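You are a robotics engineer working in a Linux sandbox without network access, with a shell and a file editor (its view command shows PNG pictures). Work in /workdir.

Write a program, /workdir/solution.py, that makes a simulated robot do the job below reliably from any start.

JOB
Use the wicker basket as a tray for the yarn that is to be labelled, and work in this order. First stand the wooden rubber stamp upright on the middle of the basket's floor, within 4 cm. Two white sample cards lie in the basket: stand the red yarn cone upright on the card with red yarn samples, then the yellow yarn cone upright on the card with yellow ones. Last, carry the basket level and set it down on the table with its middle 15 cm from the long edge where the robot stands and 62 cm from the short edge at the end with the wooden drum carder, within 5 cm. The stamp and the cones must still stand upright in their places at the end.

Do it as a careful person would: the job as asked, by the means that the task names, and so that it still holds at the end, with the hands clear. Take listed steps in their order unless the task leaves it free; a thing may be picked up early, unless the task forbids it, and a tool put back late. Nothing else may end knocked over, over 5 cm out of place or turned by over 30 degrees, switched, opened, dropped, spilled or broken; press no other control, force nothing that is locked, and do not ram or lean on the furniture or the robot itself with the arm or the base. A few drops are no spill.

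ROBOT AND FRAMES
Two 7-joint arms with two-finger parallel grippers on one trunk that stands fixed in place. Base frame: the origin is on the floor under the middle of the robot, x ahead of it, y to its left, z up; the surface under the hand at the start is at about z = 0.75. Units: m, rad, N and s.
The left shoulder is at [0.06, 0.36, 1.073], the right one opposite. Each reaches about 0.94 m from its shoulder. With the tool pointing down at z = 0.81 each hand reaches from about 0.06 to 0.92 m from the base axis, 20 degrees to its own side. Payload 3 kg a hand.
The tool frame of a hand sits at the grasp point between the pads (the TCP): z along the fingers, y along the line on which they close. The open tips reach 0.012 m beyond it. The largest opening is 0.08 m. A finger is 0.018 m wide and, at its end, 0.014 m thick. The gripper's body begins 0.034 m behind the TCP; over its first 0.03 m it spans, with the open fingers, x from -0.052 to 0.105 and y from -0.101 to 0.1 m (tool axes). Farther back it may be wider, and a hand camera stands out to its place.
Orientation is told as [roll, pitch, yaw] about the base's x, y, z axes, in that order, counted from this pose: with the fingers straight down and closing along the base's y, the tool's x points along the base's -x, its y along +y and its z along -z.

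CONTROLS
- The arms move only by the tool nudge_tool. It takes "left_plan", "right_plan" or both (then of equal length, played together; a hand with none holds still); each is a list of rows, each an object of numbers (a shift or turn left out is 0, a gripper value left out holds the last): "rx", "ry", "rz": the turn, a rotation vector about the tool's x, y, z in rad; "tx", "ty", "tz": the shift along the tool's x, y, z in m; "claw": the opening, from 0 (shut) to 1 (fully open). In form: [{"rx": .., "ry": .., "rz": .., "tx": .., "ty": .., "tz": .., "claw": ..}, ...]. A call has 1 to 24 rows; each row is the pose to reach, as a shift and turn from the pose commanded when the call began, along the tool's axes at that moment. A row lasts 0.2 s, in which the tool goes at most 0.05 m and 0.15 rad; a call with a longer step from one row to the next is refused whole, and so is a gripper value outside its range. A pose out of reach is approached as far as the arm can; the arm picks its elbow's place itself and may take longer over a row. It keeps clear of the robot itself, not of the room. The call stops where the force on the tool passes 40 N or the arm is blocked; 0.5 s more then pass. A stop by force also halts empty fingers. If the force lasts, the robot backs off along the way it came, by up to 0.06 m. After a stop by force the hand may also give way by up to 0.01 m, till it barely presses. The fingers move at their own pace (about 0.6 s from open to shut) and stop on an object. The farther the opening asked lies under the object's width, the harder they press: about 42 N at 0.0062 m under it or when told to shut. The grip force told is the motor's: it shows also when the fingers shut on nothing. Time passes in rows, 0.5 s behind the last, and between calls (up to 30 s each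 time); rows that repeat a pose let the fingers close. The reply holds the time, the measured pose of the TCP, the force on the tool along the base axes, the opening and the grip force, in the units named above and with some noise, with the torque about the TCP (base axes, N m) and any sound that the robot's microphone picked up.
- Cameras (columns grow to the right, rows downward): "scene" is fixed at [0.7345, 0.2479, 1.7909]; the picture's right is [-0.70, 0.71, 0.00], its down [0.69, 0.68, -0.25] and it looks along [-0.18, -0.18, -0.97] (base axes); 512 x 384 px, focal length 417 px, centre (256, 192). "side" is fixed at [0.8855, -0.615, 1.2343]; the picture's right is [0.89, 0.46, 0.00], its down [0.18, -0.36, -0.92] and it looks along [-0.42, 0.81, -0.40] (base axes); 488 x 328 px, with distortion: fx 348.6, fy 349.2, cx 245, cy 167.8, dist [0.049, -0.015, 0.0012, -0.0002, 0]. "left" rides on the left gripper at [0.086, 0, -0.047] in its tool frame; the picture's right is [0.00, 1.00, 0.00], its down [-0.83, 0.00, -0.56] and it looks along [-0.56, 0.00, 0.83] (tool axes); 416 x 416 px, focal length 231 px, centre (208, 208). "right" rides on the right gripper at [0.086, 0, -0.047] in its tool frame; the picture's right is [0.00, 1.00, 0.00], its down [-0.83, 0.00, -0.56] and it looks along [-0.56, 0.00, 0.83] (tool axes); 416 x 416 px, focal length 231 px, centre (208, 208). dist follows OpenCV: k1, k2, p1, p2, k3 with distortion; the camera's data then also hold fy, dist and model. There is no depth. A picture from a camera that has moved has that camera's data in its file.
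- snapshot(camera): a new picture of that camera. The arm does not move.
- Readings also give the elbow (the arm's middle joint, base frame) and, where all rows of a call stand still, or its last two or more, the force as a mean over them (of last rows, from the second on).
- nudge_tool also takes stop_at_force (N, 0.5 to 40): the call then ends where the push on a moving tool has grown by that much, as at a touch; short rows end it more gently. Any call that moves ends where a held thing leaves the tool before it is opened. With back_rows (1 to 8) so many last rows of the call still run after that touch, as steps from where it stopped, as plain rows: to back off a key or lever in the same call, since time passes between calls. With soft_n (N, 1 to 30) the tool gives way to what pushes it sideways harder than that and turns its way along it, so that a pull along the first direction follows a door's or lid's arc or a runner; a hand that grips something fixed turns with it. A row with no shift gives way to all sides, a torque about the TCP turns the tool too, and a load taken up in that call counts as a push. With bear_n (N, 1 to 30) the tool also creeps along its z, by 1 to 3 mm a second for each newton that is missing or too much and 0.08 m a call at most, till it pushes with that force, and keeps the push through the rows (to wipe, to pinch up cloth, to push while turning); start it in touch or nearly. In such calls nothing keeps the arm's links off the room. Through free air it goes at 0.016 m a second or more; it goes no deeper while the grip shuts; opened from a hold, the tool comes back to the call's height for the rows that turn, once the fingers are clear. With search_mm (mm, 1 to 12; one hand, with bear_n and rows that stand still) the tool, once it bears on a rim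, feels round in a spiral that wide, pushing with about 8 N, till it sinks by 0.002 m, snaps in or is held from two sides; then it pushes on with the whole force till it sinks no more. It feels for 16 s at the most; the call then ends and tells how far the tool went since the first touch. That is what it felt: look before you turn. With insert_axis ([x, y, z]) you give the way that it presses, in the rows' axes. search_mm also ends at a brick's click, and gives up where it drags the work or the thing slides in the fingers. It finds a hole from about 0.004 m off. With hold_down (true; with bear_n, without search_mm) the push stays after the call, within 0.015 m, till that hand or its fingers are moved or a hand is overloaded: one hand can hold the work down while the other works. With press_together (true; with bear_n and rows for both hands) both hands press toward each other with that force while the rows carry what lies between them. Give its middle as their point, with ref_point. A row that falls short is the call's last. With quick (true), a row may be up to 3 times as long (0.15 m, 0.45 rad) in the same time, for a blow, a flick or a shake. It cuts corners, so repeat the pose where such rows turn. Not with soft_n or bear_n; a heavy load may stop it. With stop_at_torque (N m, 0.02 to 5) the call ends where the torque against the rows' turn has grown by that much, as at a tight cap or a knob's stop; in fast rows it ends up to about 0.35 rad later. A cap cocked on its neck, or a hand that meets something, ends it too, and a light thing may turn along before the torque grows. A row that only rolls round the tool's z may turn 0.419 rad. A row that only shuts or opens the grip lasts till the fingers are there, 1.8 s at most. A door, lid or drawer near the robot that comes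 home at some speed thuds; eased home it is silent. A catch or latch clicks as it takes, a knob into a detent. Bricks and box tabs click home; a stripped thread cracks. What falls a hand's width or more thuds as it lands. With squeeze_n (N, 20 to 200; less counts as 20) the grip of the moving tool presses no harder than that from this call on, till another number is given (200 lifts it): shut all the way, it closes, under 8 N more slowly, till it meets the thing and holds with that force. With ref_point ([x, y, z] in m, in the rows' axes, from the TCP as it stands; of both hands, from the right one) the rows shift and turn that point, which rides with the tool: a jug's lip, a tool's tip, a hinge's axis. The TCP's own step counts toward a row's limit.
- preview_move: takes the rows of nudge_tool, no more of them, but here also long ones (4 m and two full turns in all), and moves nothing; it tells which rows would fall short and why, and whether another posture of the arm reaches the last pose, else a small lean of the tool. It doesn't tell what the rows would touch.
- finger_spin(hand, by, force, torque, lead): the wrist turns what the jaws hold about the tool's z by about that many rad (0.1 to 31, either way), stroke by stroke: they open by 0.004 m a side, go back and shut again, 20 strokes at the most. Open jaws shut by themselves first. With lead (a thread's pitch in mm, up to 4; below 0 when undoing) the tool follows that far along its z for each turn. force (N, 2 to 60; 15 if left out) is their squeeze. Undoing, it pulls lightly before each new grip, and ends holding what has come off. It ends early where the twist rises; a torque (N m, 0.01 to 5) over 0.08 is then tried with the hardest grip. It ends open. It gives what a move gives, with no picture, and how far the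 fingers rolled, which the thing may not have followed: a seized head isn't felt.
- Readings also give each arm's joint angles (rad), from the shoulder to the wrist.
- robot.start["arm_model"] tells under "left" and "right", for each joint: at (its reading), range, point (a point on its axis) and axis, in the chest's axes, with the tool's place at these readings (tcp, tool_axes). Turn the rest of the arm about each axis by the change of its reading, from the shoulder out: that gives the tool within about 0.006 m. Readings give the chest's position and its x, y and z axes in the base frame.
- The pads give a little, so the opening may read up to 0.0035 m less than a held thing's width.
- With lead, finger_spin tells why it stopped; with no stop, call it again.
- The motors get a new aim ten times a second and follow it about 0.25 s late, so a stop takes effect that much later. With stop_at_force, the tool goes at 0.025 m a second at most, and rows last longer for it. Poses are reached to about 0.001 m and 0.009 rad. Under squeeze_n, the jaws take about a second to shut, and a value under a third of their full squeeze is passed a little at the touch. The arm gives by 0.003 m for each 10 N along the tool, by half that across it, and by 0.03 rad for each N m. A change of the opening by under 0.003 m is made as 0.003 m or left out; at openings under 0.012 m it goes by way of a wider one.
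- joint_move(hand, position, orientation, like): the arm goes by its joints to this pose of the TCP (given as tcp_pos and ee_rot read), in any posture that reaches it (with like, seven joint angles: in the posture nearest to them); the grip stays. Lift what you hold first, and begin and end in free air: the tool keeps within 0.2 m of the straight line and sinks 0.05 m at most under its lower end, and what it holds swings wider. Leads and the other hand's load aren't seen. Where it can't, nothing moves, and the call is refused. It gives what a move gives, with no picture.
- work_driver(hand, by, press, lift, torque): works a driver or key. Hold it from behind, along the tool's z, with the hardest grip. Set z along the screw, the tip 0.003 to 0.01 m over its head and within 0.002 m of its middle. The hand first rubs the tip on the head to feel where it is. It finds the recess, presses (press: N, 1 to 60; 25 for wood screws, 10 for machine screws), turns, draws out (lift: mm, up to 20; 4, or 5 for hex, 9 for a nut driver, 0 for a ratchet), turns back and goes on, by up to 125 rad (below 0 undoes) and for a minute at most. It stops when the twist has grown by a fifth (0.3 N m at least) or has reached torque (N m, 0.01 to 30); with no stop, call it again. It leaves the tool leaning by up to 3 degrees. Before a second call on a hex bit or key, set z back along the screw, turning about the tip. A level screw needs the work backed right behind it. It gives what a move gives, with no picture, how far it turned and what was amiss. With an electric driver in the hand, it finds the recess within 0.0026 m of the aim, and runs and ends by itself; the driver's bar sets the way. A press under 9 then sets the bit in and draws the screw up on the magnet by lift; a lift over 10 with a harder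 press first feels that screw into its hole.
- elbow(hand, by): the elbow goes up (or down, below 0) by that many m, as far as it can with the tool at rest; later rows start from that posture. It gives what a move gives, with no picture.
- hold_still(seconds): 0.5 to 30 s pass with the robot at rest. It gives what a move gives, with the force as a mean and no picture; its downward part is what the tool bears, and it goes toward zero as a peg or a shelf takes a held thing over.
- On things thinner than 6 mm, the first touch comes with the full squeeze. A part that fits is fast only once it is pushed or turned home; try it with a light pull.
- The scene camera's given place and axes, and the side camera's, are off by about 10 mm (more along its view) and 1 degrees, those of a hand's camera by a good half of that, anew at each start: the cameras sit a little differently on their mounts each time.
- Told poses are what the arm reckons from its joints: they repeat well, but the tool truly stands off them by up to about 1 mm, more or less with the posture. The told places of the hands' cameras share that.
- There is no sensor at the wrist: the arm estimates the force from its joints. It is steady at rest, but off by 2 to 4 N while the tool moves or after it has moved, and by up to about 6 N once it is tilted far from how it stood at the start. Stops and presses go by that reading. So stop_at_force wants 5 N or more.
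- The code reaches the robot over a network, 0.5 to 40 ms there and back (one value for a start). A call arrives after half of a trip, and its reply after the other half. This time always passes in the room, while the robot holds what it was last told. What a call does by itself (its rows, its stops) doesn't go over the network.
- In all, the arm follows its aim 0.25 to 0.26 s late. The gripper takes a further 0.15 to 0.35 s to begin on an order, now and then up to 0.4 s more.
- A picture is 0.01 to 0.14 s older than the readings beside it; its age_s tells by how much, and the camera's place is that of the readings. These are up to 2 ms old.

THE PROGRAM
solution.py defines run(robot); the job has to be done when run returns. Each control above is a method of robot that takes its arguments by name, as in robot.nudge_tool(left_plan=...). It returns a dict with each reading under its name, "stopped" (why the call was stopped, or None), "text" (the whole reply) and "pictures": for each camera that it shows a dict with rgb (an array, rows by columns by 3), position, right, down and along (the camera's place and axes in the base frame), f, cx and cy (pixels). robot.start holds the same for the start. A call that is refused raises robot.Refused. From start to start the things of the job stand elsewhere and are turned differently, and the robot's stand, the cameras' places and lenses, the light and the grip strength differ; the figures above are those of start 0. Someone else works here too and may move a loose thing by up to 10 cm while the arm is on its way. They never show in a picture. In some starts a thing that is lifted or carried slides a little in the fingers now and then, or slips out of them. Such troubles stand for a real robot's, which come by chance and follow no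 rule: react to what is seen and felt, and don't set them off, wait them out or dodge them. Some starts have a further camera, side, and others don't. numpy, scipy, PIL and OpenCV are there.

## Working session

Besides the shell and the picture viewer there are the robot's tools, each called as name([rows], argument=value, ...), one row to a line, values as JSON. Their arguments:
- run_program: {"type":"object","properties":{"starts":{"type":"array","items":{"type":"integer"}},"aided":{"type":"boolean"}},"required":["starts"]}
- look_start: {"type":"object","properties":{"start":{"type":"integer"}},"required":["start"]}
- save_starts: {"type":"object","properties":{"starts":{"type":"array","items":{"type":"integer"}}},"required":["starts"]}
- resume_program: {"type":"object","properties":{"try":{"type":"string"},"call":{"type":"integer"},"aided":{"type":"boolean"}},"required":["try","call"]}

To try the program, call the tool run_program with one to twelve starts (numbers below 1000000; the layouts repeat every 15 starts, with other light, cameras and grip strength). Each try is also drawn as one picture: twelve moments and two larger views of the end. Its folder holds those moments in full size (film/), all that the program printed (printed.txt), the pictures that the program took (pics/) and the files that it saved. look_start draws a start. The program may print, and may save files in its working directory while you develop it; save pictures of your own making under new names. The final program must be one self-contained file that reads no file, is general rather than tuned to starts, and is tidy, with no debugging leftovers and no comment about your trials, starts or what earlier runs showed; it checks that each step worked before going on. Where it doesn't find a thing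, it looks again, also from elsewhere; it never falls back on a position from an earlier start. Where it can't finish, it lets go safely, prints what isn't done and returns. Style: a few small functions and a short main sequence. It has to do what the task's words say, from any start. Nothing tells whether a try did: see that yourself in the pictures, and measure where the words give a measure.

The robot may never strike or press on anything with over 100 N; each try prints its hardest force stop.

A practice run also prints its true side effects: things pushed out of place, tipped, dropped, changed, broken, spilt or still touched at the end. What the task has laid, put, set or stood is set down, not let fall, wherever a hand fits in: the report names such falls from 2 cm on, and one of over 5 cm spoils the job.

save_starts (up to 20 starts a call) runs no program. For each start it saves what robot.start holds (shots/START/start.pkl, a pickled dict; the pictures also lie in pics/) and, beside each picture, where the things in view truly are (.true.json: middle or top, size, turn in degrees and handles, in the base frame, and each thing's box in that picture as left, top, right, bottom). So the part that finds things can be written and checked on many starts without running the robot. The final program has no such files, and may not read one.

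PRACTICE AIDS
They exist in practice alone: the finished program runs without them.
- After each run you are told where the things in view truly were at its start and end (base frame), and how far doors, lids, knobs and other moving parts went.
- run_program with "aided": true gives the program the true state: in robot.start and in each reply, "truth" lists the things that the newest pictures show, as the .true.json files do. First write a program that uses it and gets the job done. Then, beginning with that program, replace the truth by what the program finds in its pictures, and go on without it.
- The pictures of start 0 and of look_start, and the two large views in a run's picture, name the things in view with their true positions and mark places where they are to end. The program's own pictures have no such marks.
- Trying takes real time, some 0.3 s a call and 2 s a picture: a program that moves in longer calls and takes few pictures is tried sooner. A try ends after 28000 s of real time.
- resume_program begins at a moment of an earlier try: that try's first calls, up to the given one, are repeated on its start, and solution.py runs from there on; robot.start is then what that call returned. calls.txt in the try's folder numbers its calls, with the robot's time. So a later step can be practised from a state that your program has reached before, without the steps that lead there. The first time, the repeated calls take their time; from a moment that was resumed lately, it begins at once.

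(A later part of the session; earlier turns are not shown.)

```bash
cd /workdir; cat src/c_plan.py src/d_act.py src/z_dev.py build.py
```

```text
# ---------------------------------------------------------------- planning

def box(*sides):
    return grid(*[span(low, high, 0.016) for low, high in sides]).reshape(-1, 3)


HAND = np.vstack([box((-.032, .032), (-.103, .103), (-.12, -.034)),      # in the tool's axes
                  box((-.054, .106), (-.02, .02), (-.075, -.032)),
                  box((-.009, .009), (.04, .055), (-.034, .012)),
                  box((-.009, .009), (-.055, -.04), (-.034, .012))])


def tool_axes(pose):
    return Rotation.from_euler("ZYX", pose[3:] * [1, -1, 1]).as_matrix() * [-1, 1, -1]


def with_z(pose, z):
    return np.r_[pose[:2], z, pose[3:]]


def hover(pose):
    return with_z(pose, HOVER - (HAND @ tool_axes(pose)[2]).min())


def shoulder(hand):
    return np.array([0.06, 0.36 * SIDES[hand], 1.073])


def wrist(hand, pose):
    along = tool_axes(pose)[:, 2]
    flange = pose[:3] - 0.207 * along
    outward = np.cross(np.cross(along, flange - shoulder(hand)), along)
    return flange - 0.088 * outward / np.linalg.norm(outward)


def reach(hand, *poses):
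    return max(np.linalg.norm(wrist(hand, pose) - shoulder(hand)) for pose in poses)


def room(scene, points):
    """Distance of each point from the nearest of the basket's walls and the things."""
    z, side = points[..., 2], outside_rim(scene.basket, points[..., :2])
    wall = np.max([side - 0.008, -side - np.interp(z, [FLOOR, RIM], [0.028, 0.008]), z - RIM], axis=0)
    return np.min([wall] + [outside_thing(KINDS[name], pose, points)
                            for name, pose in scene.things.items()], axis=0)


def rated_pose(scene, hand, point, yaw, lean):
    """The hand's pose with a cost for its strain and tightness; infinite where it won't do."""
    radial = np.arctan2(*(point - shoulder(hand))[1::-1])
    twist = wrap((yaw - radial) * SIDES[hand] + 0.8) - 0.8
    pose = np.r_[point, radial + twist * SIDES[hand], lean, 0]
    far = reach(hand, pose, with_z(pose, point[2] + 0.19))
    if far > REACH or not -3.32 < twist < 1.75:
        return np.inf, pose
    body, joint = point + HAND @ tool_axes(pose).T, wrist(hand, pose)
    arm = np.array([point - 0.17 * tool_axes(pose)[:, 2], joint, 0.8 * joint + 0.2 * shoulder(hand)])
    gap = min(room(scene, body).min(), room(scene, arm).min() - 0.06, body[:, 2].min() - TABLE + 0.005)
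    cost = 0.1 * abs(twist) + 0.75 * abs(lean) + 40 * max(0, 0.025 - gap) + 30 * max(0, far - 0.69)
    return (cost if gap > 0.008 else np.inf), pose


def grips(scene, kind, pose):
    """All rated grips on a thing, by hand and by the lean that they have once it is upright."""
    point, (yaw, tilt) = pose[:3] + kind.grip * turn(*pose[3:])[:, 2], pose[3:]
    found = {}
    for hand, lean in product(SIDES, np.radians(range(-70, 71, 10))):
        turns = ([(yaw, lean - tilt), (yaw + np.pi, lean + tilt)] if tilt else
                 [(any_yaw, lean) for any_yaw in np.radians(range(0, 360, 10))])
        rated = [rated_pose(scene, hand, point, *t) for t in turns if abs(t[1]) < 1.25]
        found[hand, lean] = [grip for grip in rated if grip[0] < np.inf]
    return found


def best_leg(picks, places):
    """Cost, hand, pick and place of the cheapest move that stays within reach on the way."""
    legs = [(cost_a + cost_b + 0.12 * abs(a[3] - b[3]), key[0], a, b)
            for key in picks for (cost_a, a), (cost_b, b) in product(picks[key], places[key])]
    for cost, hand, a, b in sorted(legs, key=lambda leg: leg[0]):
        if reach(hand, *np.linspace(a, b, 7) + [0, 0, 0.16, 0, 0, 0]) < REACH:
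            return cost, hand, a, b
    return (np.inf,)


def plan_move(scene, kind, pose, target):
    """Hand, pick and place: to the target, or else to a free spot on the table on the way."""
    picks, places = grips(scene, kind, pose), grips(scene, kind, np.r_[target, FLOOR, 0, 0])
    legs = [(np.inf,) if pose[4] else best_leg(picks, places)]
    spots = grid(scene.corner[0] + span(0.07, 0.19, 0.06), span(-0.3, 0.15, 0.05)).reshape(-1, 2)
    free = (room(scene, at_height(spots, TABLE + 0.02)) > 0.06) & (outside_rim(scene.basket, spots) > 0)
    for xy in spots[free] if legs[0][0] > RELAY_COST + 0.5 else []:
        stops = grips(scene, kind, np.r_[xy, TABLE, 0, 0])
        cost, *leg = best_leg(picks, stops)
        legs.append((cost + best_leg(stops, places)[0] + RELAY_COST, *leg))
    return min(legs, key=lambda leg: leg[0])[1:]


def floor_plan(scene, start, end):
    """Corners of a short way that keeps over the table and, where it can, off other things."""
    xy = MAP_CORNER + CELL * grid(*map(np.arange, MAP_SIZE))
    behind = xy[..., 0] - scene.corner[0]
    risk = (np.clip((0.05 - room(scene, at_height(xy, FLOOR + 0.02))) / 0.04, 0, 1)
            + 3 * np.clip((0.07 - behind) / 0.05, 0, 1) * (outside_rim(scene.basket, xy) > 0)
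            + (xy[..., 0] > max(scene.corner[0] + 0.26, start[0] + 0.02, end[0] + 0.07)))
    low, high = np.minimum(start, end) - 0.09, np.maximum(start, end) + 0.09
    nodes = np.vstack([start, end, grid(*map(span, low, high, (0.015, 0.04))).reshape(-1, 2)])
    steps = nodes[None] - nodes[:, None]
    mean_risk = np.mean([risk[cells(nodes[:, None] + t * steps)] for t in np.linspace(0, 1, 30)], axis=0)
    costs = np.linalg.norm(steps, axis=-1) * (1 + 6 * mean_risk) + 0.02
    onward, way = dijkstra(costs, indices=1, return_predecessors=True)[1], [0]
    while way[-1] != 1:
        way.append(onward[way[-1]])
    return nodes[way]


def along(corners, start, end):
    """Evenly spaced poses from `start` to `end` by way of these corners."""
    marks = np.r_[0, np.cumsum(np.linalg.norm(np.diff(corners, axis=0), axis=1) + 1e-6)]
    steps = np.linspace(0, marks[-1], int(marks[-1] / 0.04) + 3)
    way = np.linspace(start, end, len(steps))
    way[:, :2] = np.transpose([np.interp(steps, marks, column) for column in corners.T])
    return way


def carry_way(scene, hand, load, start, end):
    """Hand poses from over `start` to over `end`, no higher than hand and load need to be."""
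    way = along(floor_plan(scene, start[:2], end[:2]), start, end)
    if reach(hand, *way + [0, 0, 0.16, 0, 0, 0]) > REACH:
        way = along(np.array([start[:2], end[:2]]), start, end)
    for pose in way:
        body = np.vstack([HAND, load]) @ tool_axes(pose).T
        pose[2] = FLOOR + 0.05 - body[:, 2].min()
        while room(scene, pose[:3] + body - [0, 0, 0.015]).min() < 0.015:
            pose[2] += 0.005
    need = maximum_filter1d(way[:, 2], 3)
    way[:, 2] = np.minimum(np.maximum.accumulate(need), np.maximum.accumulate(need[::-1])[::-1])
    return way


def rim_grips(basket, end):
    """Poses of both hands on the short sides, in line with the middle and within reach."""
    def grip(hand, place, shift, lean):
        xy = from_basket(place, SIDES[hand] * np.array([shift, HALF_RIM[1]]))
        return np.r_[xy, RIM - 0.021 + 0.025 * lean, place[2], lean, -0.38 * SIDES[hand]]

    def cost(choice):
        shift, *leans = choice
        far = max(reach(hand, grip(hand, place, shift, lean) + [0, 0, 0.05, 0, 0, 0])
                  for hand, lean in zip(SIDES, leans) for place in (basket, end))
        return abs(shift) + np.sum(np.square(leans)) + 20 * max(0, far - 0.695)

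    shift, *leans = min(product(span(-0.06, 0.06, 0.02), *[span(0, 0.5, 0.1)] * 2), key=cost)
    return {hand: grip(hand, basket, shift, lean) for hand, lean in zip(SIDES, leans)}


# ---------------------------------------------------------------- the robot

class Arms:
    """Moves the hands through poses in the base frame and looks through their cameras."""

    def __init__(self, robot):
        self.robot, self.state = robot, robot.start
        self.yaws, self.offsets = dict.fromkeys(SIDES, 0.0), {}

    def pose(self, hand):
        roll, pitch, yaw = self.state[hand + "_ee_rot"]
        yaw = self.yaws[hand] + wrap(yaw - self.yaws[hand])
        return np.r_[self.state[hand + "_tcp_pos"], yaw, -pitch, roll]

    def holds(self, hand, widths):
        return widths[0] < self.state[hand + "_opening"] < widths[1]

    def move(self, ways, step=0.045, claw=None, **options):
        """Play each hand's pose, or list of poses, together. True if they arrived."""
        def row(start, pose):
            axes = tool_axes(start)
            spin = Rotation.from_matrix(axes.T @ tool_axes(pose)).as_rotvec()
            values = np.r_[(pose - start)[:3] @ axes, spin].tolist()
            grip = {} if claw is None else {"claw": claw}
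            return dict(zip(("tx", "ty", "tz", "rx", "ry", "rz"), values), **grip)

        todo = list(np.stack([np.atleast_2d(way) for way in ways.values()], axis=1))
        while todo:
            poses = [np.array([self.pose(hand) for hand in ways])]
            while todo and len(poses) <= 20:
                gap = todo[0] - poses[-1]
                count = np.ceil(max(np.linalg.norm(gap[:, :3], axis=1).max() / step,
                                    np.abs(gap[:, 3:]).sum(axis=1).max() / 0.14, 1))
                poses.append(poses[-1] + gap / count)
                if count == 1:
                    todo.pop(0)
            plans = {hand + "_plan": [row(poses[0][i], pose[i]) for pose in poses[1:]]
                     for i, hand in enumerate(ways)}
            self.state = self.robot.nudge_tool(**plans, **options)
            self.yaws.update(zip(ways, (poses[0] + poses[-1])[:, 3] / 2))
            miss = np.abs(poses[-1] - [self.pose(hand) for hand in ways])
            if self.state["stopped"] or (miss > [0.015] * 3 + [0.1] * 3).any():
                return False
        return True

    def grip(self, hands, claw, **options):
        self.move({hand: self.pose(hand) for hand in hands}, claw=claw, **options)

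    def rise(self, hands, step=0.045):
        poses = {hand: self.pose(hand) for hand in hands}
        self.move({h: with_z(p, max(p[2], hover(p)[2])) for h, p in poses.items()}, step)

    def picture(self, hand):
        return self.robot.snapshot(camera=hand)["pictures"][hand]

    def view(self, hand, pose):
        self.move({hand: pose}, claw=1)
        return as_view(self.picture(hand), self.offsets.get(hand, np.zeros(3)))

    def scan(self, poses, spread):
        """A height map from five places around each hand's pose, and the middle views."""
        pictures = {hand: [] for hand in poses}
        for x, y in spread * np.array([(1, 0), (0, 1), (-1, 0), (0, -1), (0, 0)]):
            self.move({hand: pose + [x, y, 0, 0, 0, 0] for hand, pose in poses.items()}, claw=1)
            for hand in poses:
                pictures[hand].append(self.picture(hand))
        for hand in poses.keys() - self.offsets.keys():
            self.offsets[hand] = mount_offset(pictures[hand])
        views = [[as_view(p, self.offsets[hand]) for p in pictures[hand]] for hand in poses]
        return height_map(np.vstack([point_cloud(v) for v in views])), [v[-1] for v in views]


# ---------------------------------------------------------------- the steps

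def parked(hand):
    return np.array([0.45, 0.58 * SIDES[hand], 1.15, 0, 0, 0])


def look_for_corner(arms):
    """The corner of the table between the robot's edge and the drum carder's end, on its right."""
    for x, y in [(0.55, -0.65), (0.48, -0.78), (0.62, -0.72)]:
        corner = find_corner(arms.view("right", np.array([x, y, 1.15, 0, -0.2, 0])))
        if corner is not None:
            return corner
    raise Stuck("the corner of the table wasn't found")


def survey(arms, corner):
    """Where the basket and the three things are; looks from other places until all are seen."""
    arms.rise(SIDES)
    for x, left, right, z in [(0.63, 0.3, -0.17, 1.13), (0.66, 0.2, -0.3, 1.08),
                              (0.66, 0.42, -0.05, 1.08), (0.58, 0.12, -0.38, 1.13)]:
        top, views = arms.scan({hand: np.array([x, y, z, 0, -0.2, 0])
                                for hand, y in zip(SIDES, (left, right))}, 0.04)
        basket = find_basket(top)
        if basket is not None:
            strip = np.abs(top[..., 0] - corner[0] - 0.18) < 0.19
            top[~strip | (top[..., 1] < corner[1] + 0.25), 2] = np.nan
            things = find_things(top, views, basket)
            if things:
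                return Scene(corner, basket, things)
    raise Stuck("the basket, both cones and the upright stamp weren't all to be seen")


def look_for_cards(arms, basket):
    hand = "left" if basket[1] > 0 else "right"
    for x, y, z in [(0, 0, 0.99), (-0.02, 0.03, 1.03), (0.02, -0.03, 0.97)]:
        cards = find_cards(arms.view(hand, np.r_[basket[:2] + [x, y], z, basket[2], 0, 0]), basket)
        if cards:
            return cards
    raise Stuck("the two sample cards weren't told apart")


def pick_up(arms, scene, hand, kind, pose, pick):
    """Look at the thing from close by and take hold of it. Its pose as seen, or None."""
    lookout = hover(np.r_[pick[:4], np.clip(pick[4], -0.55, 0.35), 0])
    top = arms.scan({hand: lookout}, 0.02)[0]
    wipe_basket(top, scene.basket)
    for name, other in scene.things.items():
        wipe_thing(top, KINDS[name], other)
    top[np.linalg.norm(top[..., :2] - pick[:2], axis=-1) > 0.06 + 0.05 * pose[4], 2] = np.nan
    seen = find_shape(top, scene.basket, kind, pose[4])
    if seen is None:
        return None
    aim = np.r_[seen[:3] + kind.grip * turn(*seen[3:])[:, 2], pick[3] + wrap(seen[3] - pose[3]), pick[4:]]
    if np.linalg.norm((aim - pick)[:3]) > 0.02 or abs(aim[3] - pick[3]) > 0.4:
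        return None
    if not (arms.move({hand: hover(aim)}) and arms.move({hand: aim}, stop_at_force=10)):
        return None
    arms.grip([hand], 0, squeeze_n=40)
    if arms.holds(hand, kind.widths):
        return seen
    arms.grip([hand], 1)


def move_thing(arms, scene, name, target):
    """Take a thing to its target, or one stage nearer. True if it was set down at the target."""
    kind, pose = KINDS[name], scene.things[name]
    scene = scene._replace(things={n: p for n, p in scene.things.items() if n != name})
    plan = plan_move(scene, kind, pose, target)
    if not plan:
        raise Stuck(f"no hand can take the {name} to its place")
    hand, pick, place = plan
    arms.move({other: parked(other) for other in SIDES if other != hand})
    pose = pick_up(arms, scene, hand, kind, pose, pick)
    if pose is None:
        return False
    pick = arms.pose(hand)
    load = (solid(kind, 0.008) @ turn(*pose[3:]).T + pose[:3] - pick[:3]) @ tool_axes(pick)
    for spot in (place, pick):
        way = carry_way(scene, hand, load, arms.pose(hand), spot)
        if arms.move({hand: np.vstack([way, with_z(spot, spot[2] + 0.035)])}):
            arms.move({hand: with_z(spot, spot[2] - 0.012)}, stop_at_force=6)
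        lost = "left the tool" in (arms.state["stopped"] or "")
        if lost or np.linalg.norm((arms.pose(hand) - spot)[:3]) < 0.03:
            break
    arms.grip([hand], 0.8)
    arms.rise([hand], step=0.03)
    return not lost and spot is place and np.linalg.norm(place[:2] - target) < 0.01


def carry_basket(arms, basket, goal):
    """Lift the basket by both short sides, carry it just over the table and set it down."""
    end = np.r_[goal, 0]
    lookouts = {hand: np.r_[grip[:2] - [0.03, 0], 1.02, grip[3], 0, 0]
                for hand, grip in rim_grips(basket, end).items()}
    seen = find_basket(arms.scan(lookouts, 0.025)[0])
    if seen is None or np.linalg.norm(seen[:2] - basket[:2]) > 0.03:
        return
    grips = rim_grips(seen, end)
    if (arms.move({hand: [hover(grip), with_z(grip, RIM + 0.05)] for hand, grip in grips.items()}, claw=0.5)
            and arms.move(grips, stop_at_force=10)):
        arms.grip(SIDES, 0, squeeze_n=200)
        if all(arms.holds(hand, (0.007, 0.022)) for hand in SIDES):
            held = {hand: arms.pose(hand) for hand in SIDES}
            stations = [seen, np.r_[end[0], 0.75 * seen[1] + 0.25 * end[1], 0], end]
            arms.move({hand: [np.r_[from_basket(place, to_basket(seen, pose[:2])), pose[2] + 0.025,
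                                    pose[3] + place[2] - seen[2], pose[4:]] for place in stations]
                       for hand, pose in held.items()}, step=0.025)
            arms.move({hand: with_z(arms.pose(hand), pose[2] - 0.008) for hand, pose in held.items()},
                      stop_at_force=12)
        arms.grip(SIDES, 0.5)
    arms.rise(SIDES, step=0.025)


def stands_at(scene, name, target):
    pose = scene.things[name]
    return not pose[4] and np.linalg.norm(pose[:2] - target) < KINDS[name].slack


def run(robot):
    arms, placed, carried = Arms(robot), [], False
    try:
        scene = survey(arms, look_for_corner(arms))
        goal = scene.corner + FROM_CORNER
        places = {STAMP: np.zeros(2), **look_for_cards(arms, scene.basket)}
        for _ in range(20):
            targets = {name: from_basket(scene.basket, places[name]) for name in KINDS}
            placed = list(takewhile(lambda name: stands_at(scene, name, targets[name]), placed))
            if len(placed) < len(KINDS):
                name = list(KINDS)[len(placed)]
                if move_thing(arms, scene, name, targets[name]):
                    placed.append(name)
            elif np.linalg.norm(scene.basket[:2] - goal) > 0.025:
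                carry_basket(arms, scene.basket, goal)
            else:
                print("Done: the loaded basket stands in its place.")
                return
            scene = survey(arms, scene.corner)
        raise Stuck("too many tries")
    except (Stuck, robot.Refused) as why:
        todo = [f"the {name}" for name in KINDS if name not in placed] + ["the basket"]
        print(f"Stopped: {why}. Not put in place: {', '.join(todo)}.")


import pickle, sys, time
DBG=[]
_run=run
def _traced(name):
    f=globals()[name]
    def g(*a,**k):
        t=time.process_time(); r=f(*a,**k)
        if name in('survey',): show=(r.basket,r.things)
        elif name=='carry_way': show=(len(r),r[:,2].max())
        else: show=r
        print('>>',name,[x for x in a if isinstance(x,str)],show,' '.join(str(d).replace('np.float64','').replace('np.float32','') for d in DBG),'cpu %.1f'%(time.process_time()-t)); DBG.clear(); return r
    globals()[name]=g
for _n in('survey','look_for_corner','look_for_cards','plan_move','pick_up','move_thing','carry_basket','carry_way','rim_grips','mount_offset'): _traced(_n)
class _Spy:
    def __init__(s,robot): s.r=robot; s.start=robot.start; s.Refused=robot.Refused; s.log=[('start',robot.start)]; s.n=0
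    def snapshot(s,camera):
        r=s.r.snapshot(camera=camera); s.log.append(('snap',r)); s.n+=1; return r
    def nudge_tool(s,**k):
        r=s.r.nudge_tool(**k); s.log.append(('move',r)); s.n+=1
        hs=[h for h in SIDES if h+'_plan' in k]
        if k[hs[0]+'_plan'][0].get('claw')!=1 or r['stopped']:
            print('   #%d %.1f rows %d'%(s.n,r['clock'],len(k[hs[0]+'_plan'])),{a:b for a,b in k.items() if 'plan' not in a} or '',[(h[0],r[h+'_tcp_pos'],r[h+'_contact_force'],r[h+'_opening']) for h in hs],(r['stopped'] or '')[:110],r.get('heard') or '')
        return r
    def __getattr__(s,n): return getattr(s.r,n)
def run(robot):
    spy=_Spy(robot); out=sys.stdout; sys.stdout=open('out.txt','w',buffering=1); np.set_printoptions(suppress=True,linewidth=250,precision=3)
    try: _run(spy)
    finally:
        sys.stdout=out; L=open('out.txt').read().splitlines(); print(L[-1],'| slips',sum('left the tool' in l for l in L),'| moves',sum('>> move_thing' in l for l in L),'carries',sum('>> carry_basket' in l for l in L))
        pickle.dump(spy.log,open('log.pkl','wb'))
import glob,sys
s=''.join(open(f).read() for f in sorted(glob.glob('src/[a-d]_*.py')))
if 'dev' in sys.argv: s+=open('src/z_dev.py').read()
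else: s=''.join(l for l in s.splitlines(True) if 'DBG' not in l)
open('solution.py','w').write(s); compile(s,'solution.py','exec'); print(len(s.splitlines()),'lines')
```

```bash
cd /workdir; cat e1.py exp.py; cat runs/012_start10/printed.txt | head -60; ls runs | tail -8
```

```text
def run(robot):
    a=Arms(robot); h='right'; a.yaws[h]=0.5
    def st():
        t=[t for t in a.state['truth'] if 'stamp' in t['name']][0]; return np.array(t['centre']),t['tilt']
    rng=np.random.default_rng(1); res={}
    a.grip([h],0.8)
    for mode,lean in [(m,l) for l in (0,0,0,-0.17,-0.35,0,-0.35,0,-0.5,0) for m in('plain','soft','soft2')]:
        c=st()[0]; p=np.r_[c[:2]+rng.normal(0,0.003,2),0.798,rng.uniform(0,1),lean,0]
        a.move({h:with_z(a.pose(h),0.87)},claw=1); a.move({h:with_z(p,0.87)}); a.move({h:p}); a.grip([h],0,squeeze_n=40); o=a.state[h+'_opening']
        a.move({h:[with_z(p,0.86),np.r_[0.64,0,0.83,p[3:]]]}); a.move({h:np.r_[0.64,0,0.786,p[3:]]},stop_at_force=6); c=st()[0]; q=a.pose(h); o2=a.state[h+'_opening']
        if mode=='soft': a.grip([h],0.3)
        if mode=='soft2': a.grip([h],(o2+0.006)/0.08); a.grip([h],(o2+0.014)/0.08)
        a.grip([h],0.8)
        res.setdefault(mode,[]).append((lean,int(np.linalg.norm(st()[0]-c)*1000),st()[1]))
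    for k,v in res.items(): print(k,v)
import glob,sys
s=''.join(open(f).read() for f in sorted(glob.glob('src/[a-d]_*.py')))+'\nDBG=[]\n'+open(sys.argv[1]).read()
open('solution.py','w').write(s)
plain [(0, 4, 0), (0, 1, 0), (0, 19, 0), (-0.17, 0, 92), (-0.35, 0, 92), (0, 0, 92), (-0.35, 0, 92), (0, 0, 92), (-0.5, 0, 92), (0, 0, 92)]
soft [(0, 1, 0), (0, 2, 0), (0, 1, 0), (-0.17, 0, 92), (-0.35, 0, 92), (0, 0, 92), (-0.35, 0, 92), (0, 0, 92), (-0.5, 0, 92), (0, 0, 92)]
soft2 [(0, 1, 0), (0, 1, 0), (0, 0, 92), (-0.17, 0, 92), (-0.35, 0, 92), (0, 0, 92), (-0.35, 0, 92), (0, 0, 92), (-0.5, 0, 92), (0, 0, 92)]
009_start7
009_start8
009_start9
010_start0
010_start10
010_start4
011_start10
012_start10
```

```bash
cd /workdir; cat runs/010_start10/out.txt | cut -c1-330
```

```text
>> look_for_corner [] [ 0.581 -0.839] ('corner', (0.32), (0.36)) cpu 0.0
   #3 4.8 rows 1  [('l', [0.4682, 0.2559, 1.1325], [0.8, 0.9, -2.1], 0.0799), ('r', [0.5501, -0.6498, 1.1503], [0.3, -0.1, 1.2], 0.0799)]  
>> mount_offset [] [0.    0.002 0.001]  cpu 0.0
>> mount_offset [] [-0.005  0.002 -0.006]  cpu 0.0
>> survey [] (array([0.771, 0.303, 0.074]), {'stamp': array([ 0.727, -0.268,  0.75 ,  0.   ,  0.   ]), 'red cone': array([ 0.77 , -0.043,  0.75 ,  0.   ,  0.   ]), 'yellow cone': array([ 0.634, -0.151,  0.75 ,  0.   ,  0.   ])}) ('basket', (0.72)) ('cone', (0.61)) ('cone', (0.5)) ('knob', (0.69)) ('hue', (0.29), (0.61)) cpu 2.2
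>> look_for_cards [] {'red cone': array([0.001, 0.094]), 'yellow cone': array([ 0.002, -0.095])} ('cards', array([0.28, 0.69, 0.99, 0.96], dtype=float32)) cpu 0.0
>> plan_move [] ('right', array([ 0.727, -0.268,  0.798,  0.   ,  0.   ,  0.   ]), array([0.651, 0.   , 0.798, 0.524, 0.   , 0.   ]))  cpu 5.8
   #21 24.9 rows 11  [('l', [0.4495, 0.5798, 1.1499], [1.1, -0.2, -1.7], 0.0799)]  
   #32 31.7 rows 1  [('r', [0.7278, -0.2637, 0.9722], [0.1, -0.7, 0.9], 0.0799)]  
   #33 39.2 rows 4 {'stop_at_force': 10} [('r', [0.727, -0.2636, 0.7981], [-0.7, -0.3, 0.8], 0.0799)]  
   #34 40.5 rows 1 {'squeeze_n': 40} [('r', [0.7269, -0.2637, 0.798], [-0.6, -0.5, 0.7], 0.0184)]  
>> pick_up ['right'] [ 0.728 -0.264  0.75   0.     0.   ] ('knob', (0.73)) cpu 1.1
>> carry_way ['right'] (9, np.float64(0.9010758083189476))  cpu 0.1
   #35 44.5 rows 13  [('r', [0.65, -0.0006, 0.8318], [0.1, 0.1, 0.2], 0.0148)]  
   #36 46.9 rows 2 {'stop_at_force': 6} [('r', [0.651, -0.0012, 0.7941], [1.2, 0.3, 1.8], 0.0148)] stopped in row 2 (right hand): the force on the tool changed by as much as was asked; the commanded pose now l 
   #37 48.4 rows 1  [('r', [0.6511, -0.0003, 0.794], [1.1, 0.1, 1.4], 0.0637)]  
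   #38 50.2 rows 6  [('r', [0.6517, -0.0004, 0.9726], [-1.1, 0.2, 1.0], 0.0637)]  
>> move_thing ['stamp'] False  cpu 7.0
   #39 50.9 rows 1  [('l', [0.4498, 0.5799, 1.1499], [-0.8, 0.5, -1.4], 0.0799), ('r', [0.6516, -0.0001, 0.9721], [-1.0, 0.1, 0.9], 0.0637)]  
>> survey [] (array([0.77 , 0.302, 0.077]), {'stamp': array([ 0.66 , -0.016,  0.75 ,  0.   ,  0.   ]), 'red cone': array([ 0.773, -0.041,  0.75 ,  0.   ,  0.   ]), 'yellow cone': array([ 0.635, -0.151,  0.75 ,  0.   ,  0.   ])}) ('basket', (0.77)) ('cone', (0.62)) ('cone', (0.5)) ('knob', (0.79)) ('hue', (0.29), (0.6)) cpu 2.6
>> plan_move [] ('left', array([ 0.66 , -0.016,  0.798, -0.873,  0.   ,  0.   ]), array([ 0.77 ,  0.302,  0.806, -0.698,  0.   ,  0.   ]))  cpu 0.7
   #55 66.4 rows 10  [('r', [0.4513, -0.5769, 1.151], [-0.8, -0.4, 1.2], 0.0796)]  
   #66 75.2 rows 1  [('l', [0.656, -0.0247, 0.9709], [-0.7, 1.4, -2.0], 0.0799)]  
   #67 82.7 rows 4 {'stop_at_force': 10} [('l', [0.6557, -0.0244, 0.7985], [-1.9, -0.7, -0.1], 0.0799)]  
   #68 84.0 rows 1 {'squeeze_n': 40} [('l', [0.6558, -0.0243, 0.7985], [-1.8, -0.6, -0.2], 0.0176)]  
>> pick_up ['left'] [ 0.656 -0.024  0.75   0.     0.   ] ('knob', (0.8)) cpu 1.6
>> carry_way ['left'] (11, np.float64(0.9615823614888861))  cpu 0.2
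   #69 88.0 rows 16  [('l', [0.77, 0.3024, 0.8413], [-2.6, 0.0, -1.1], 0.0176)]  
   #70 90.5 rows 2 {'stop_at_force': 6} [('l', [0.7718, 0.3029, 0.8032], [0.1, 1.0, -0.9], 0.0148)] stopped in row 2 (left hand): the force on the tool changed by as much as was asked; the commanded pose now li 
   #71 92.0 rows 1  [('l', [0.7705, 0.3023, 0.8032], [0.3, -0.5, -1.2], 0.0644)]  
   #72 93.7 rows 6  [('l', [0.7699, 0.3018, 0.9723], [-0.6, 0.1, -1.4], 0.0644)]  
>> move_thing ['stamp'] True  cpu 2.5
   #73 95.2 rows 1  [('l', [0.7703, 0.3018, 0.9722], [-0.9, 0.5, -2.6], 0.0644), ('r', [0.4508, -0.5782, 1.1509], [0.5, -0.5, 1.8], 0.0796)]  
>> survey [] (array([0.771, 0.302, 0.084]), {'stamp': array([0.762, 0.295, 0.758, 0.   , 0.   ]), 'red cone': array([ 0.772, -0.041,  0.75 ,  0.   ,  0.   ]), 'yellow cone': array([ 0.634, -0.151,  0.75 ,  0.   ,  0.   ])}) ('basket', (0.71)) ('cone', (0.55)) ('cone', (0.51)) ('knob', (0.53)) ('hue', (0.29), (0.61)) cpu 2.6
>> plan_move [] ('left', array([ 0.772, -0.041,  0.872, -0.175,  0.349,  0.   ]), array([0.764, 0.395, 0.88 , 1.047, 0.349, 0.   ]))  cpu 0.8
   #89 109.3 rows 10  [('r', [0.4526, -0.5794, 1.1503], [0.7, 0.2, 0.1], 0.0796)]  
   #100 118.2 rows 1  [('l', [0.7681, -0.0451, 0.974], [-1.6, 1.3, -1.6], 0.0799)]  
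   #101 122.8 rows 3 {'stop_at_force': 10} [('l', [0.7673, -0.0462, 0.8725], [-1.9, 1.6, -1.4], 0.0799)]  
   #102 124.8 rows 1 {'squeeze_n': 40} [('l', [0.7672, -0.0463, 0.872], [-1.5, 2.1, -1.9], 0.041)]  
>> pick_up ['left'] [ 0.768 -0.046  0.75   0.     0.   ] ('cone', (0.62)) cpu 1.6
>> carry_way ['left'] (15, np.float64(1.0350247948148041))  cpu 0.1
   #103 129.5 rows 20  [('l', [0.7636, 0.3955, 0.9142], [-1.6, 0.4, -2.4], 0.041)]  
   #104 131.8 rows 2 {'stop_at_force': 6} [('l', [0.7642, 0.396, 0.8806], [-1.5, 1.9, 0.4], 0.041)] stopped in row 2 (left hand): the force on the tool changed by as much as was asked; the commanded pose now li 
   #105 133.1 rows 1  [('l', [0.7633, 0.396, 0.8801], [-1.6, 0.4, -0.3], 0.0641)]  
   #106 134.4 rows 4  [('l', [0.7632, 0.3952, 0.9752], [-0.2, 1.5, -2.6], 0.0641)]  
>> move_thing ['red cone'] True  cpu 2.5
   #107 135.1 rows 1  [('l', [0.7632, 0.3954, 0.975], [-0.5, 1.3, -2.5], 0.0641), ('r', [0.4526, -0.5795, 1.1501], [0.3, -0.5, -0.4], 0.0796)]  
>> survey [] (array([0.769, 0.301, 0.073]), {'stamp': array([0.763, 0.294, 0.758, 0.   , 0.   ]), 'red cone': array([0.762, 0.397, 0.758, 0.   , 0.   ]), 'yellow cone': array([ 0.634, -0.152,  0.75 ,  0.   ,  0.   ])}) ('basket', (0.77)) ('cone', (0.6)) ('cone', (0.44)) ('knob', (0.54)) ('hue', (0.29), (0.73)) cpu 2.1
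>> plan_move [] ('left', array([ 0.634, -0.152,  0.872, -0.873,  0.175,  0.   ]), array([ 0.778,  0.206,  0.88 , -0.873,  0.175,  0.   ]))  cpu 0.7
   #123 149.0 rows 10  [('r', [0.4502, -0.5789, 1.1501], [0.9, -0.5, 0.4], 0.0796)]  
   #134 158.4 rows 1  [('l', [0.6348, -0.1488, 0.9718], [-0.9, -0.2, -1.0], 0.0799)]  
   #135 162.8 rows 3 {'stop_at_force': 10} [('l', [0.634, -0.1492, 0.8724], [-1.6, -0.1, -1.8], 0.0799)]  
   #136 164.6 rows 1 {'squeeze_n': 40} [('l', [0.6344, -0.1493, 0.8723], [-0.6, 0.0, -1.7], 0.045)]  
>> pick_up ['left'] [ 0.634 -0.149  0.75   0.     0.   ] ('cone', (0.64)) cpu 1.2
>> carry_way ['left'] (12, np.float64(1.035426583189888))  cpu 0.3
   #137 168.9 rows 18  [('l', [0.777, 0.2068, 0.9152], [-1.4, -1.1, -3.2], 0.0443)]  
   #138 171.2 rows 2 {'stop_at_force': 6} [('l', [0.7783, 0.2057, 0.8839], [-1.7, 0.4, -3.6], 0.0443)] stopped in row 2 (left hand): the force on the tool changed by as much as was asked; the commanded pose now li 
   #139 172.2 rows 1  [('l', [0.7784, 0.2057, 0.8841], [-2.0, 0.0, -2.2], 0.0644)]  
   #140 173.4 rows 3  [('l', [0.7781, 0.2051, 0.9725], [-1.1, 1.1, -1.0], 0.0644)]  
>> move_thing ['yellow cone'] True  cpu 2.1
   #141 174.8 rows 1  [('l', [0.7779, 0.2056, 0.9739], [-1.0, 0.1, -2.7], 0.0644), ('r', [0.4495, -0.5794, 1.1499], [0.5, 0.5, -0.2], 0.0796)]  
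>> survey [] (array([0.77 , 0.302, 0.078]), {'stamp': array([0.764, 0.294, 0.758, 0.   , 0.   ]), 'red cone': array([0.761, 0.396, 0.758, 0.   , 0.   ]), 'yellow cone': array([0.777, 0.204, 0.758, 0.   , 0.   ])}) ('basket', (0.78)) ('cone', (0.47)) ('cone', (0.47)) ('knob', (0.52)) ('hue', (0.22), (0.76)) cpu 2.5
>> rim_grips [] {'left': array([ 0.796,  0.478,  0.861,  0.078,  0.1  , -0.38 ]), 'right': array([0.744, 0.127, 0.864, 0.078, 0.2  , 0.38 ])}  cpu 0.1
>> rim_grips [] {'left': array([ 0.795,  0.481,  0.861,  0.091,  0.1  , -0.38 ]), 'right': array([0.747, 0.129, 0.864, 0.091, 0.2  , 0.38 ])} ('basket', (0.5)) cpu 0.1
   #172 197.7 rows 7  [('l', [0.7954, 0.4805, 0.9296], [-1.1, 0.1, -0.6], 0.04), ('r', [0.7467, 0.1291, 0.9301], [-1.1, -0.2, 1.3], 0.0396)]  
   #173 200.9 rows 2 {'stop_at_force': 10} [('l', [0.7952, 0.4806, 0.8618], [-3.0, 0.2, -1.3], 0.04), ('r', [0.7469, 0.129, 0.8643], [-0.4, -0.6, 0.8], 0.0396)]  
   #174 202.0 rows 1 {'squeeze_n': 200} [('l', [0.7947, 0.4815, 0.8611], [-4.3, 3.2, -0.1], 0.0126), ('r', [0.7477, 0.1276, 0.8637], [-0.9, -3.7, 1.4], 0.0126)]  
   #175 206.6 rows 20  [('l', [0.7702, 0.0559, 0.8888], [-0.4, 4.3, -5.3], 0.0137), ('r', [0.6967, -0.2958, 0.8837], [-0.3, -4.6, 1.1], 0.0104)]  
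   #176 208.1 rows 5  [('l', [0.7701, -0.0447, 0.8879], [-1.4, 6.6, -6.5], 0.0137), ('r', [0.692, -0.3956, 0.8876], [-1.3, -6.8, 0.6], 0.0104)]  
   #177 209.7 rows 1 {'stop_at_force': 12} [('l', [0.7698, -0.0443, 0.8691], [-1.8, 1.4, -6.5], 0.013), ('r', [0.6943, -0.3957, 0.8784], [-1.0, -0.5, 1.0], 0.0104)] stopped in row 1 (right hand): the force on the tool changed by as much as was asked; the commanded pose now l 
   #178 211.2 rows 1  [('l', [0.7699, -0.044, 0.8694], [-1.8, -1.0, -1.7], 0.0396), ('r', [0.6945, -0.3954, 0.8784], [-0.9, 0.9, 0.9], 0.0396)]  
   #179 212.7 rows 5  [('l', [0.7705, -0.0422, 0.9929], [-1.6, 0.5, -2.6], 0.0396), ('r', [0.6938, -0.3953, 0.9916], [-0.7, 0.4, 0.4], 0.0396)]  
>> carry_basket [] None  cpu 3.1
   #180 213.4 rows 1  [('l', [0.7704, -0.0423, 0.9932], [-1.4, 0.9, -2.3], 0.0396), ('r', [0.6938, -0.3952, 0.9919], [-0.9, 0.5, 0.7], 0.0396)]  
>> survey [] (array([ 0.734, -0.217, -0.01 ]), {'stamp': array([ 0.724, -0.221,  0.758,  0.   ,  0.   ]), 'red cone': array([ 0.733, -0.118,  0.758,  0.   ,  0.   ]), 'yellow cone': array([ 0.73 , -0.314,  0.758,  0.   ,  0.   ])}) ('basket', (0.61)) ('cone', (0.58)) ('cone', (0.52)) ('knob', (0.55)) ('hue', (0.2), (0.66)) cpu 3
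Done: the loaded basket stands in its place.
```

```bash
cd /workdir; ls runs/012_start10 runs/012_start10/pics | head -30; sed -n 55,95p runs/012_start10/calls.txt | cut -c1-260
```

```text
runs/012_start10:
calls.txt
film
film.png
printed.txt
solution.py
55 70.8 s nudge_tool
56 72.3 s nudge_tool
57 73.6 s nudge_tool
58 76.0 s nudge_tool
59 77.5 s nudge_tool
60 78.6 s nudge_tool
61 79.9 s nudge_tool
62 81.3 s nudge_tool
63 82.0 s nudge_tool
64 83.1 s nudge_tool
65 84.4 s nudge_tool
66 85.7 s nudge_tool
67 88.0 s nudge_tool
68 89.6 s nudge_tool
69 90.5 s nudge_tool
70 91.4 s nudge_tool
71 92.3 s nudge_tool
72 93.8 s nudge_tool
73 95.0 s nudge_tool
74 97.5 s nudge_tool
75 98.6 s nudge_tool
76 99.9 s nudge_tool
77 100.8 s nudge_tool
78 101.6 s nudge_tool
79 102.5 s nudge_tool
80 103.8 s nudge_tool
81 105.1 s nudge_tool
82 107.5 s nudge_tool
83 108.6 s nudge_tool
84 109.7 s nudge_tool
85 110.8 s nudge_tool
86 112.2 s nudge_tool
87 113.3 s nudge_tool
88 114.2 s nudge_tool
89 115.7 s nudge_tool
90 117.0 s nudge_tool
91 119.4 s nudge_tool
92 120.7 s nudge_tool
93 121.6 s nudge_tool
94 122.5 s nudge_tool
95 123.4 s nudge_toolls: cannot access 'runs/012_start10/pics': No such file or directory
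```

View /workdir/runs/012_start10/film.png

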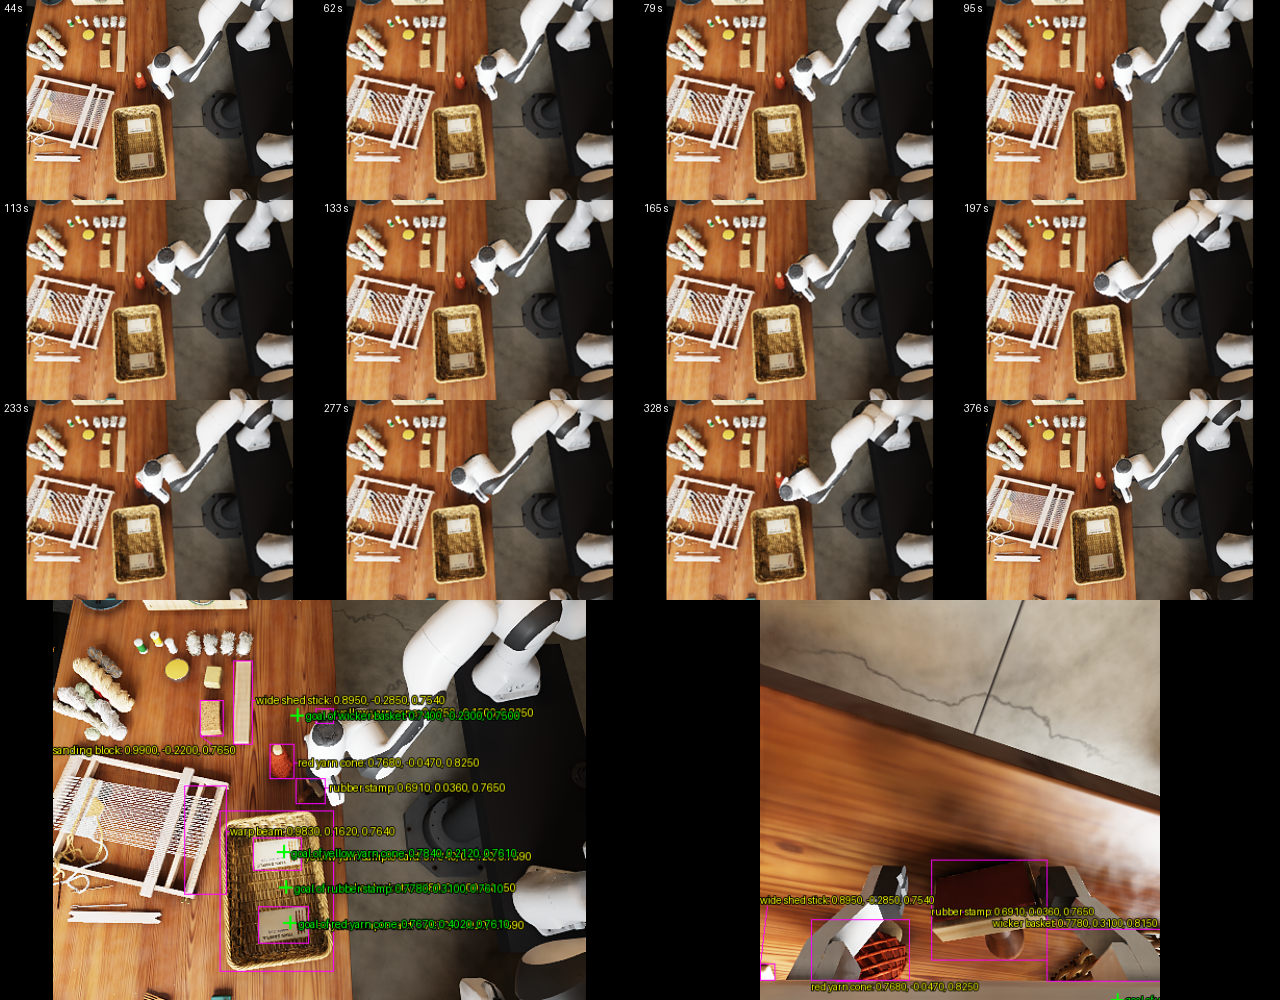

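```bash
cd /workdir; cat > solution.py <<'E'
def run(robot):
    s=robot.start
    print(s['text'][:700])
    print([ (t['centre'],t['tilt']) for t in s.get('truth',[]) if 'stamp' in t['name']])
E
sed -n 96,118p runs/012_start10/calls.txt | tr '\n' ';'
```

```text
96 124.7 s nudge_tool;97 125.9 s nudge_tool;98 128.4 s nudge_tool;99 129.5 s nudge_tool;100 130.6 s nudge_tool;101 131.5 s nudge_tool;102 132.8 s nudge_tool;103 133.7 s nudge_tool;104 135.3 s nudge_tool;105 136.5 s nudge_tool;106 138.8 s nudge_tool;107 139.9 s nudge_tool;108 141.0 s nudge_tool;109 142.5 s nudge_tool;110 143.9 s nudge_tool;111 145.4 s nudge_tool;112 146.4 s nudge_tool;113 147.7 s nudge_tool;114 149.0 s nudge_tool;115 151.2 s nudge_tool;116 152.6 s nudge_tool;117 153.9 s nudge_tool;118 155.2 s nudge_tool;
```

resume_program(try="012_start10", call=108, aided=true)

```text
start 10: the program ran to its end; ended at 141 s after 0 calls; force stops 2, the hardest at 40 N; side effects: stamp is still touched; picture: runs/013_start10/film.png
truly, at the start (base frame, m): rubber stamp middle [0.724, -0.265, 0.789], turned 103.0 degrees; wicker basket middle [0.771, 0.302, 0.815], turned 95.0 degrees; red yarn cone middle [0.767, -0.046, 0.825], turned -49.0 degrees; red yarn sample card middle [0.763, 0.397, 0.759], turned 5.0 degrees; yellow yarn cone middle [0.635, -0.15, 0.825], turned 20.0 degrees; yellow yarn sample card middle [0.779, 0.207, 0.759], turned 5.0 degrees; pine table front strip top [0.72, 0.1, 0.75], turned -90.0 degrees; wide shed stick middle [0.895, -0.285, 0.754], turned -90.0 degrees
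truly, at the end (base frame, m): rubber stamp middle [0.637, -0.001, 0.789], turned 129.0 degrees; wicker basket middle [0.771, 0.302, 0.815], turned 95.0 degrees; red yarn cone middle [0.767, -0.046, 0.825], turned -49.0 degrees; red yarn sample card middle [0.763, 0.397, 0.759], turned 5.0 degrees; yellow yarn cone middle [0.635, -0.15, 0.825], turned 20.0 degrees; yellow yarn sample card middle [0.779, 0.207, 0.759], turned 5.0 degrees; warp beam middle [0.983, 0.162, 0.764], turned to -0.0 degrees (shut 0.0, open -14.0); wide shed stick middle [0.895, -0.285, 0.754], turned -90.0 degrees; sanding block middle [0.99, -0.22, 0.765], turned -86.0 degrees
truly, parts that move: warp beam turns from 0 (shut) to -14 (open) degrees: -0 at the start, -0 to -0 on the way, -0 at the end
clock: 141.1
left_tcp_pos: [0.45, 0.5804, 1.1502]
left_ee_rot: [-0.004, 0.005, -0.002]
left_contact_force: [-0.3, -1.8, -1.9]
left_mean force: [-0.39, -1.65, -1.87]
left_moment: [0.24, 0.09, -0.02]
left_opening: 0.0799
left_grasp_force: 0.0
left_joint angles: [-0.281, -0.354, -0.206, 2.231, -0.073, 1.265, -0.452]
left_elbow: [0.023, 0.3668, 1.3971]
right_tcp_pos: [0.6326, -0.0025, 0.8403]
right_ee_rot: [0.002, 0.002, 0.546]
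right_contact_force: [-0.3, 0.8, 1.1]
right_mean force: [-0.34, 0.86, 1.02]
right_moment: [-0.31, 0.03, -0.03]
right_opening: 0.014
right_grasp_force: 0.0
right_joint angles: [0.41, 0.686, 0.168, 1.698, -0.15, 0.771, 0.101]
right_elbow: [0.2959, -0.2432, 1.2659]
right joi
[([0.637, -0.001, 0.789], 0)]
```

```bash
cd /workdir; cat > solution.py <<'E'
def run(robot):
    s=robot.start
    print({k:s[k] for k in s if k in('stopped','heard','right_tcp_pos','right_opening','right_grasp_force','right_contact_force')})
    print([ (t['centre'],t['tilt']) for t in s.get('truth',[]) if 'stamp' in t['name']])
E
head -45 runs/012_start10/calls.txt | tail -10
```

```text
36 46.9 s nudge_tool
37 48.4 s nudge_tool
38 49.8 s nudge_tool
39 50.9 s nudge_tool
40 51.8 s nudge_tool
41 53.3 s nudge_tool
42 54.7 s nudge_tool
43 55.3 s nudge_tool
44 56.6 s nudge_tool
45 57.9 s nudge_tool
```

resume_program(try="012_start10", call=107, aided=true)

```text
start 10: the program ran to its end; ended at 140 s after 0 calls; force stops 2, the hardest at 40 N; side effects: none; picture: runs/014_start10/film.png
truly, at the start (base frame, m): rubber stamp middle [0.724, -0.265, 0.789], turned 103.0 degrees; wicker basket middle [0.771, 0.302, 0.815], turned 95.0 degrees; red yarn cone middle [0.767, -0.046, 0.825], turned -49.0 degrees; red yarn sample card middle [0.763, 0.397, 0.759], turned 5.0 degrees; yellow yarn cone middle [0.635, -0.15, 0.825], turned 20.0 degrees; yellow yarn sample card middle [0.779, 0.207, 0.759], turned 5.0 degrees; pine table front strip top [0.72, 0.1, 0.75], turned -90.0 degrees; wide shed stick middle [0.895, -0.285, 0.754], turned -90.0 degrees
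truly, at the end (base frame, m): rubber stamp middle [0.637, -0.001, 0.789], turned 129.0 degrees; wicker basket middle [0.771, 0.302, 0.815], turned 95.0 degrees; red yarn cone middle [0.767, -0.046, 0.825], turned -49.0 degrees; red yarn sample card middle [0.763, 0.397, 0.759], turned 5.0 degrees; yellow yarn cone middle [0.635, -0.15, 0.825], turned 20.0 degrees; yellow yarn sample card middle [0.779, 0.207, 0.759], turned 5.0 degrees; warp beam middle [0.983, 0.162, 0.764], turned to -0.0 degrees (shut 0.0, open -14.0); wide shed stick middle [0.895, -0.285, 0.754], turned -90.0 degrees; sanding block middle [0.99, -0.22, 0.765], turned -86.0 degrees
truly, parts that move: warp beam turns from 0 (shut) to -14 (open) degrees: -0 at the start, -0 to -0 on the way, -0 at the end
{'stopped': None, 'right_tcp_pos': [0.6326, -0.0025, 0.8402], 'right_contact_force': [-0.3, 0.8, 1.1], 'right_opening': 0.0061, 'right_grasp_force': 0.0}
[([0.637, -0.001, 0.789], 0)]
```

resume_program(try="012_start10", call=108, aided=true)

```text
start 10: the program ran to its end; ended at 141 s after 0 calls; force stops 0; side effects: stamp is still touched; picture: runs/015_start10/film.png
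truly, at the start (base frame, m): rubber stamp middle [0.724, -0.265, 0.789], turned 103.0 degrees; wicker basket middle [0.771, 0.302, 0.815], turned 95.0 degrees; red yarn cone middle [0.767, -0.046, 0.825], turned -49.0 degrees; red yarn sample card middle [0.763, 0.397, 0.759], turned 5.0 degrees; yellow yarn cone middle [0.635, -0.15, 0.825], turned 20.0 degrees; yellow yarn sample card middle [0.779, 0.207, 0.759], turned 5.0 degrees; pine table front strip top [0.72, 0.1, 0.75], turned -90.0 degrees; wide shed stick middle [0.895, -0.285, 0.754], turned -90.0 degrees
truly, at the end (base frame, m): rubber stamp middle [0.637, -0.001, 0.789], turned 129.0 degrees; wicker basket middle [0.771, 0.302, 0.815], turned 95.0 degrees; red yarn cone middle [0.767, -0.046, 0.825], turned -49.0 degrees; red yarn sample card middle [0.763, 0.397, 0.759], turned 5.0 degrees; yellow yarn cone middle [0.635, -0.15, 0.825], turned 20.0 degrees; yellow yarn sample card middle [0.779, 0.207, 0.759], turned 5.0 degrees; warp beam middle [0.983, 0.162, 0.764], turned to -0.0 degrees (shut 0.0, open -14.0); wide shed stick middle [0.895, -0.285, 0.754], turned -90.0 degrees; sanding block middle [0.99, -0.22, 0.765], turned -86.0 degrees
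truly, parts that move: warp beam turns from 0 (shut) to -14 (open) degrees: -0 at the start, -0 to -0 on the way, -0 at the end
{'stopped': None, 'right_tcp_pos': [0.6326, -0.0025, 0.8403], 'right_contact_force': [-0.3, 0.8, 1.1], 'right_opening': 0.014, 'right_grasp_force': 0.0}
[([0.637, -0.001, 0.789], 0)]
```

resume_program(try="012_start10", call=104, aided=true)

```text
start 10: the program ran to its end; ended at 136 s after 0 calls; force stops 2, the hardest at 40 N; side effects: none; picture: runs/016_start10/film.png
truly, at the start (base frame, m): rubber stamp middle [0.724, -0.265, 0.789], turned 103.0 degrees; wicker basket middle [0.771, 0.302, 0.815], turned 95.0 degrees; red yarn cone middle [0.767, -0.046, 0.825], turned -49.0 degrees; red yarn sample card middle [0.763, 0.397, 0.759], turned 5.0 degrees; yellow yarn cone middle [0.635, -0.15, 0.825], turned 20.0 degrees; yellow yarn sample card middle [0.779, 0.207, 0.759], turned 5.0 degrees; pine table front strip top [0.72, 0.1, 0.75], turned -90.0 degrees; wide shed stick middle [0.895, -0.285, 0.754], turned -90.0 degrees
truly, at the end (base frame, m): rubber stamp middle [0.638, 0.0, 0.789], turned 130.0 degrees; wicker basket middle [0.771, 0.302, 0.815], turned 95.0 degrees; red yarn cone middle [0.767, -0.046, 0.825], turned -49.0 degrees; red yarn sample card middle [0.763, 0.397, 0.759], turned 5.0 degrees; yellow yarn cone middle [0.635, -0.15, 0.825], turned 20.0 degrees; yellow yarn sample card middle [0.779, 0.207, 0.759], turned 5.0 degrees; wide shed stick middle [0.895, -0.285, 0.754], turned -90.0 degrees; warp beam middle [0.983, 0.162, 0.764], turned to -0.0 degrees (shut 0.0, open -14.0); sanding block middle [0.99, -0.22, 0.765], turned -86.0 degrees
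truly, parts that move: warp beam turns from 0 (shut) to -14 (open) degrees: -0 at the start, -0 to -0 on the way, -0 at the end
{'stopped': None, 'right_tcp_pos': [0.622, -0.0116, 0.8449], 'right_contact_force': [0.1, 0.3, 0.4], 'right_opening': 0.0, 'right_grasp_force': 17.3}
[([0.638, 0.0, 0.789], 0)]
```

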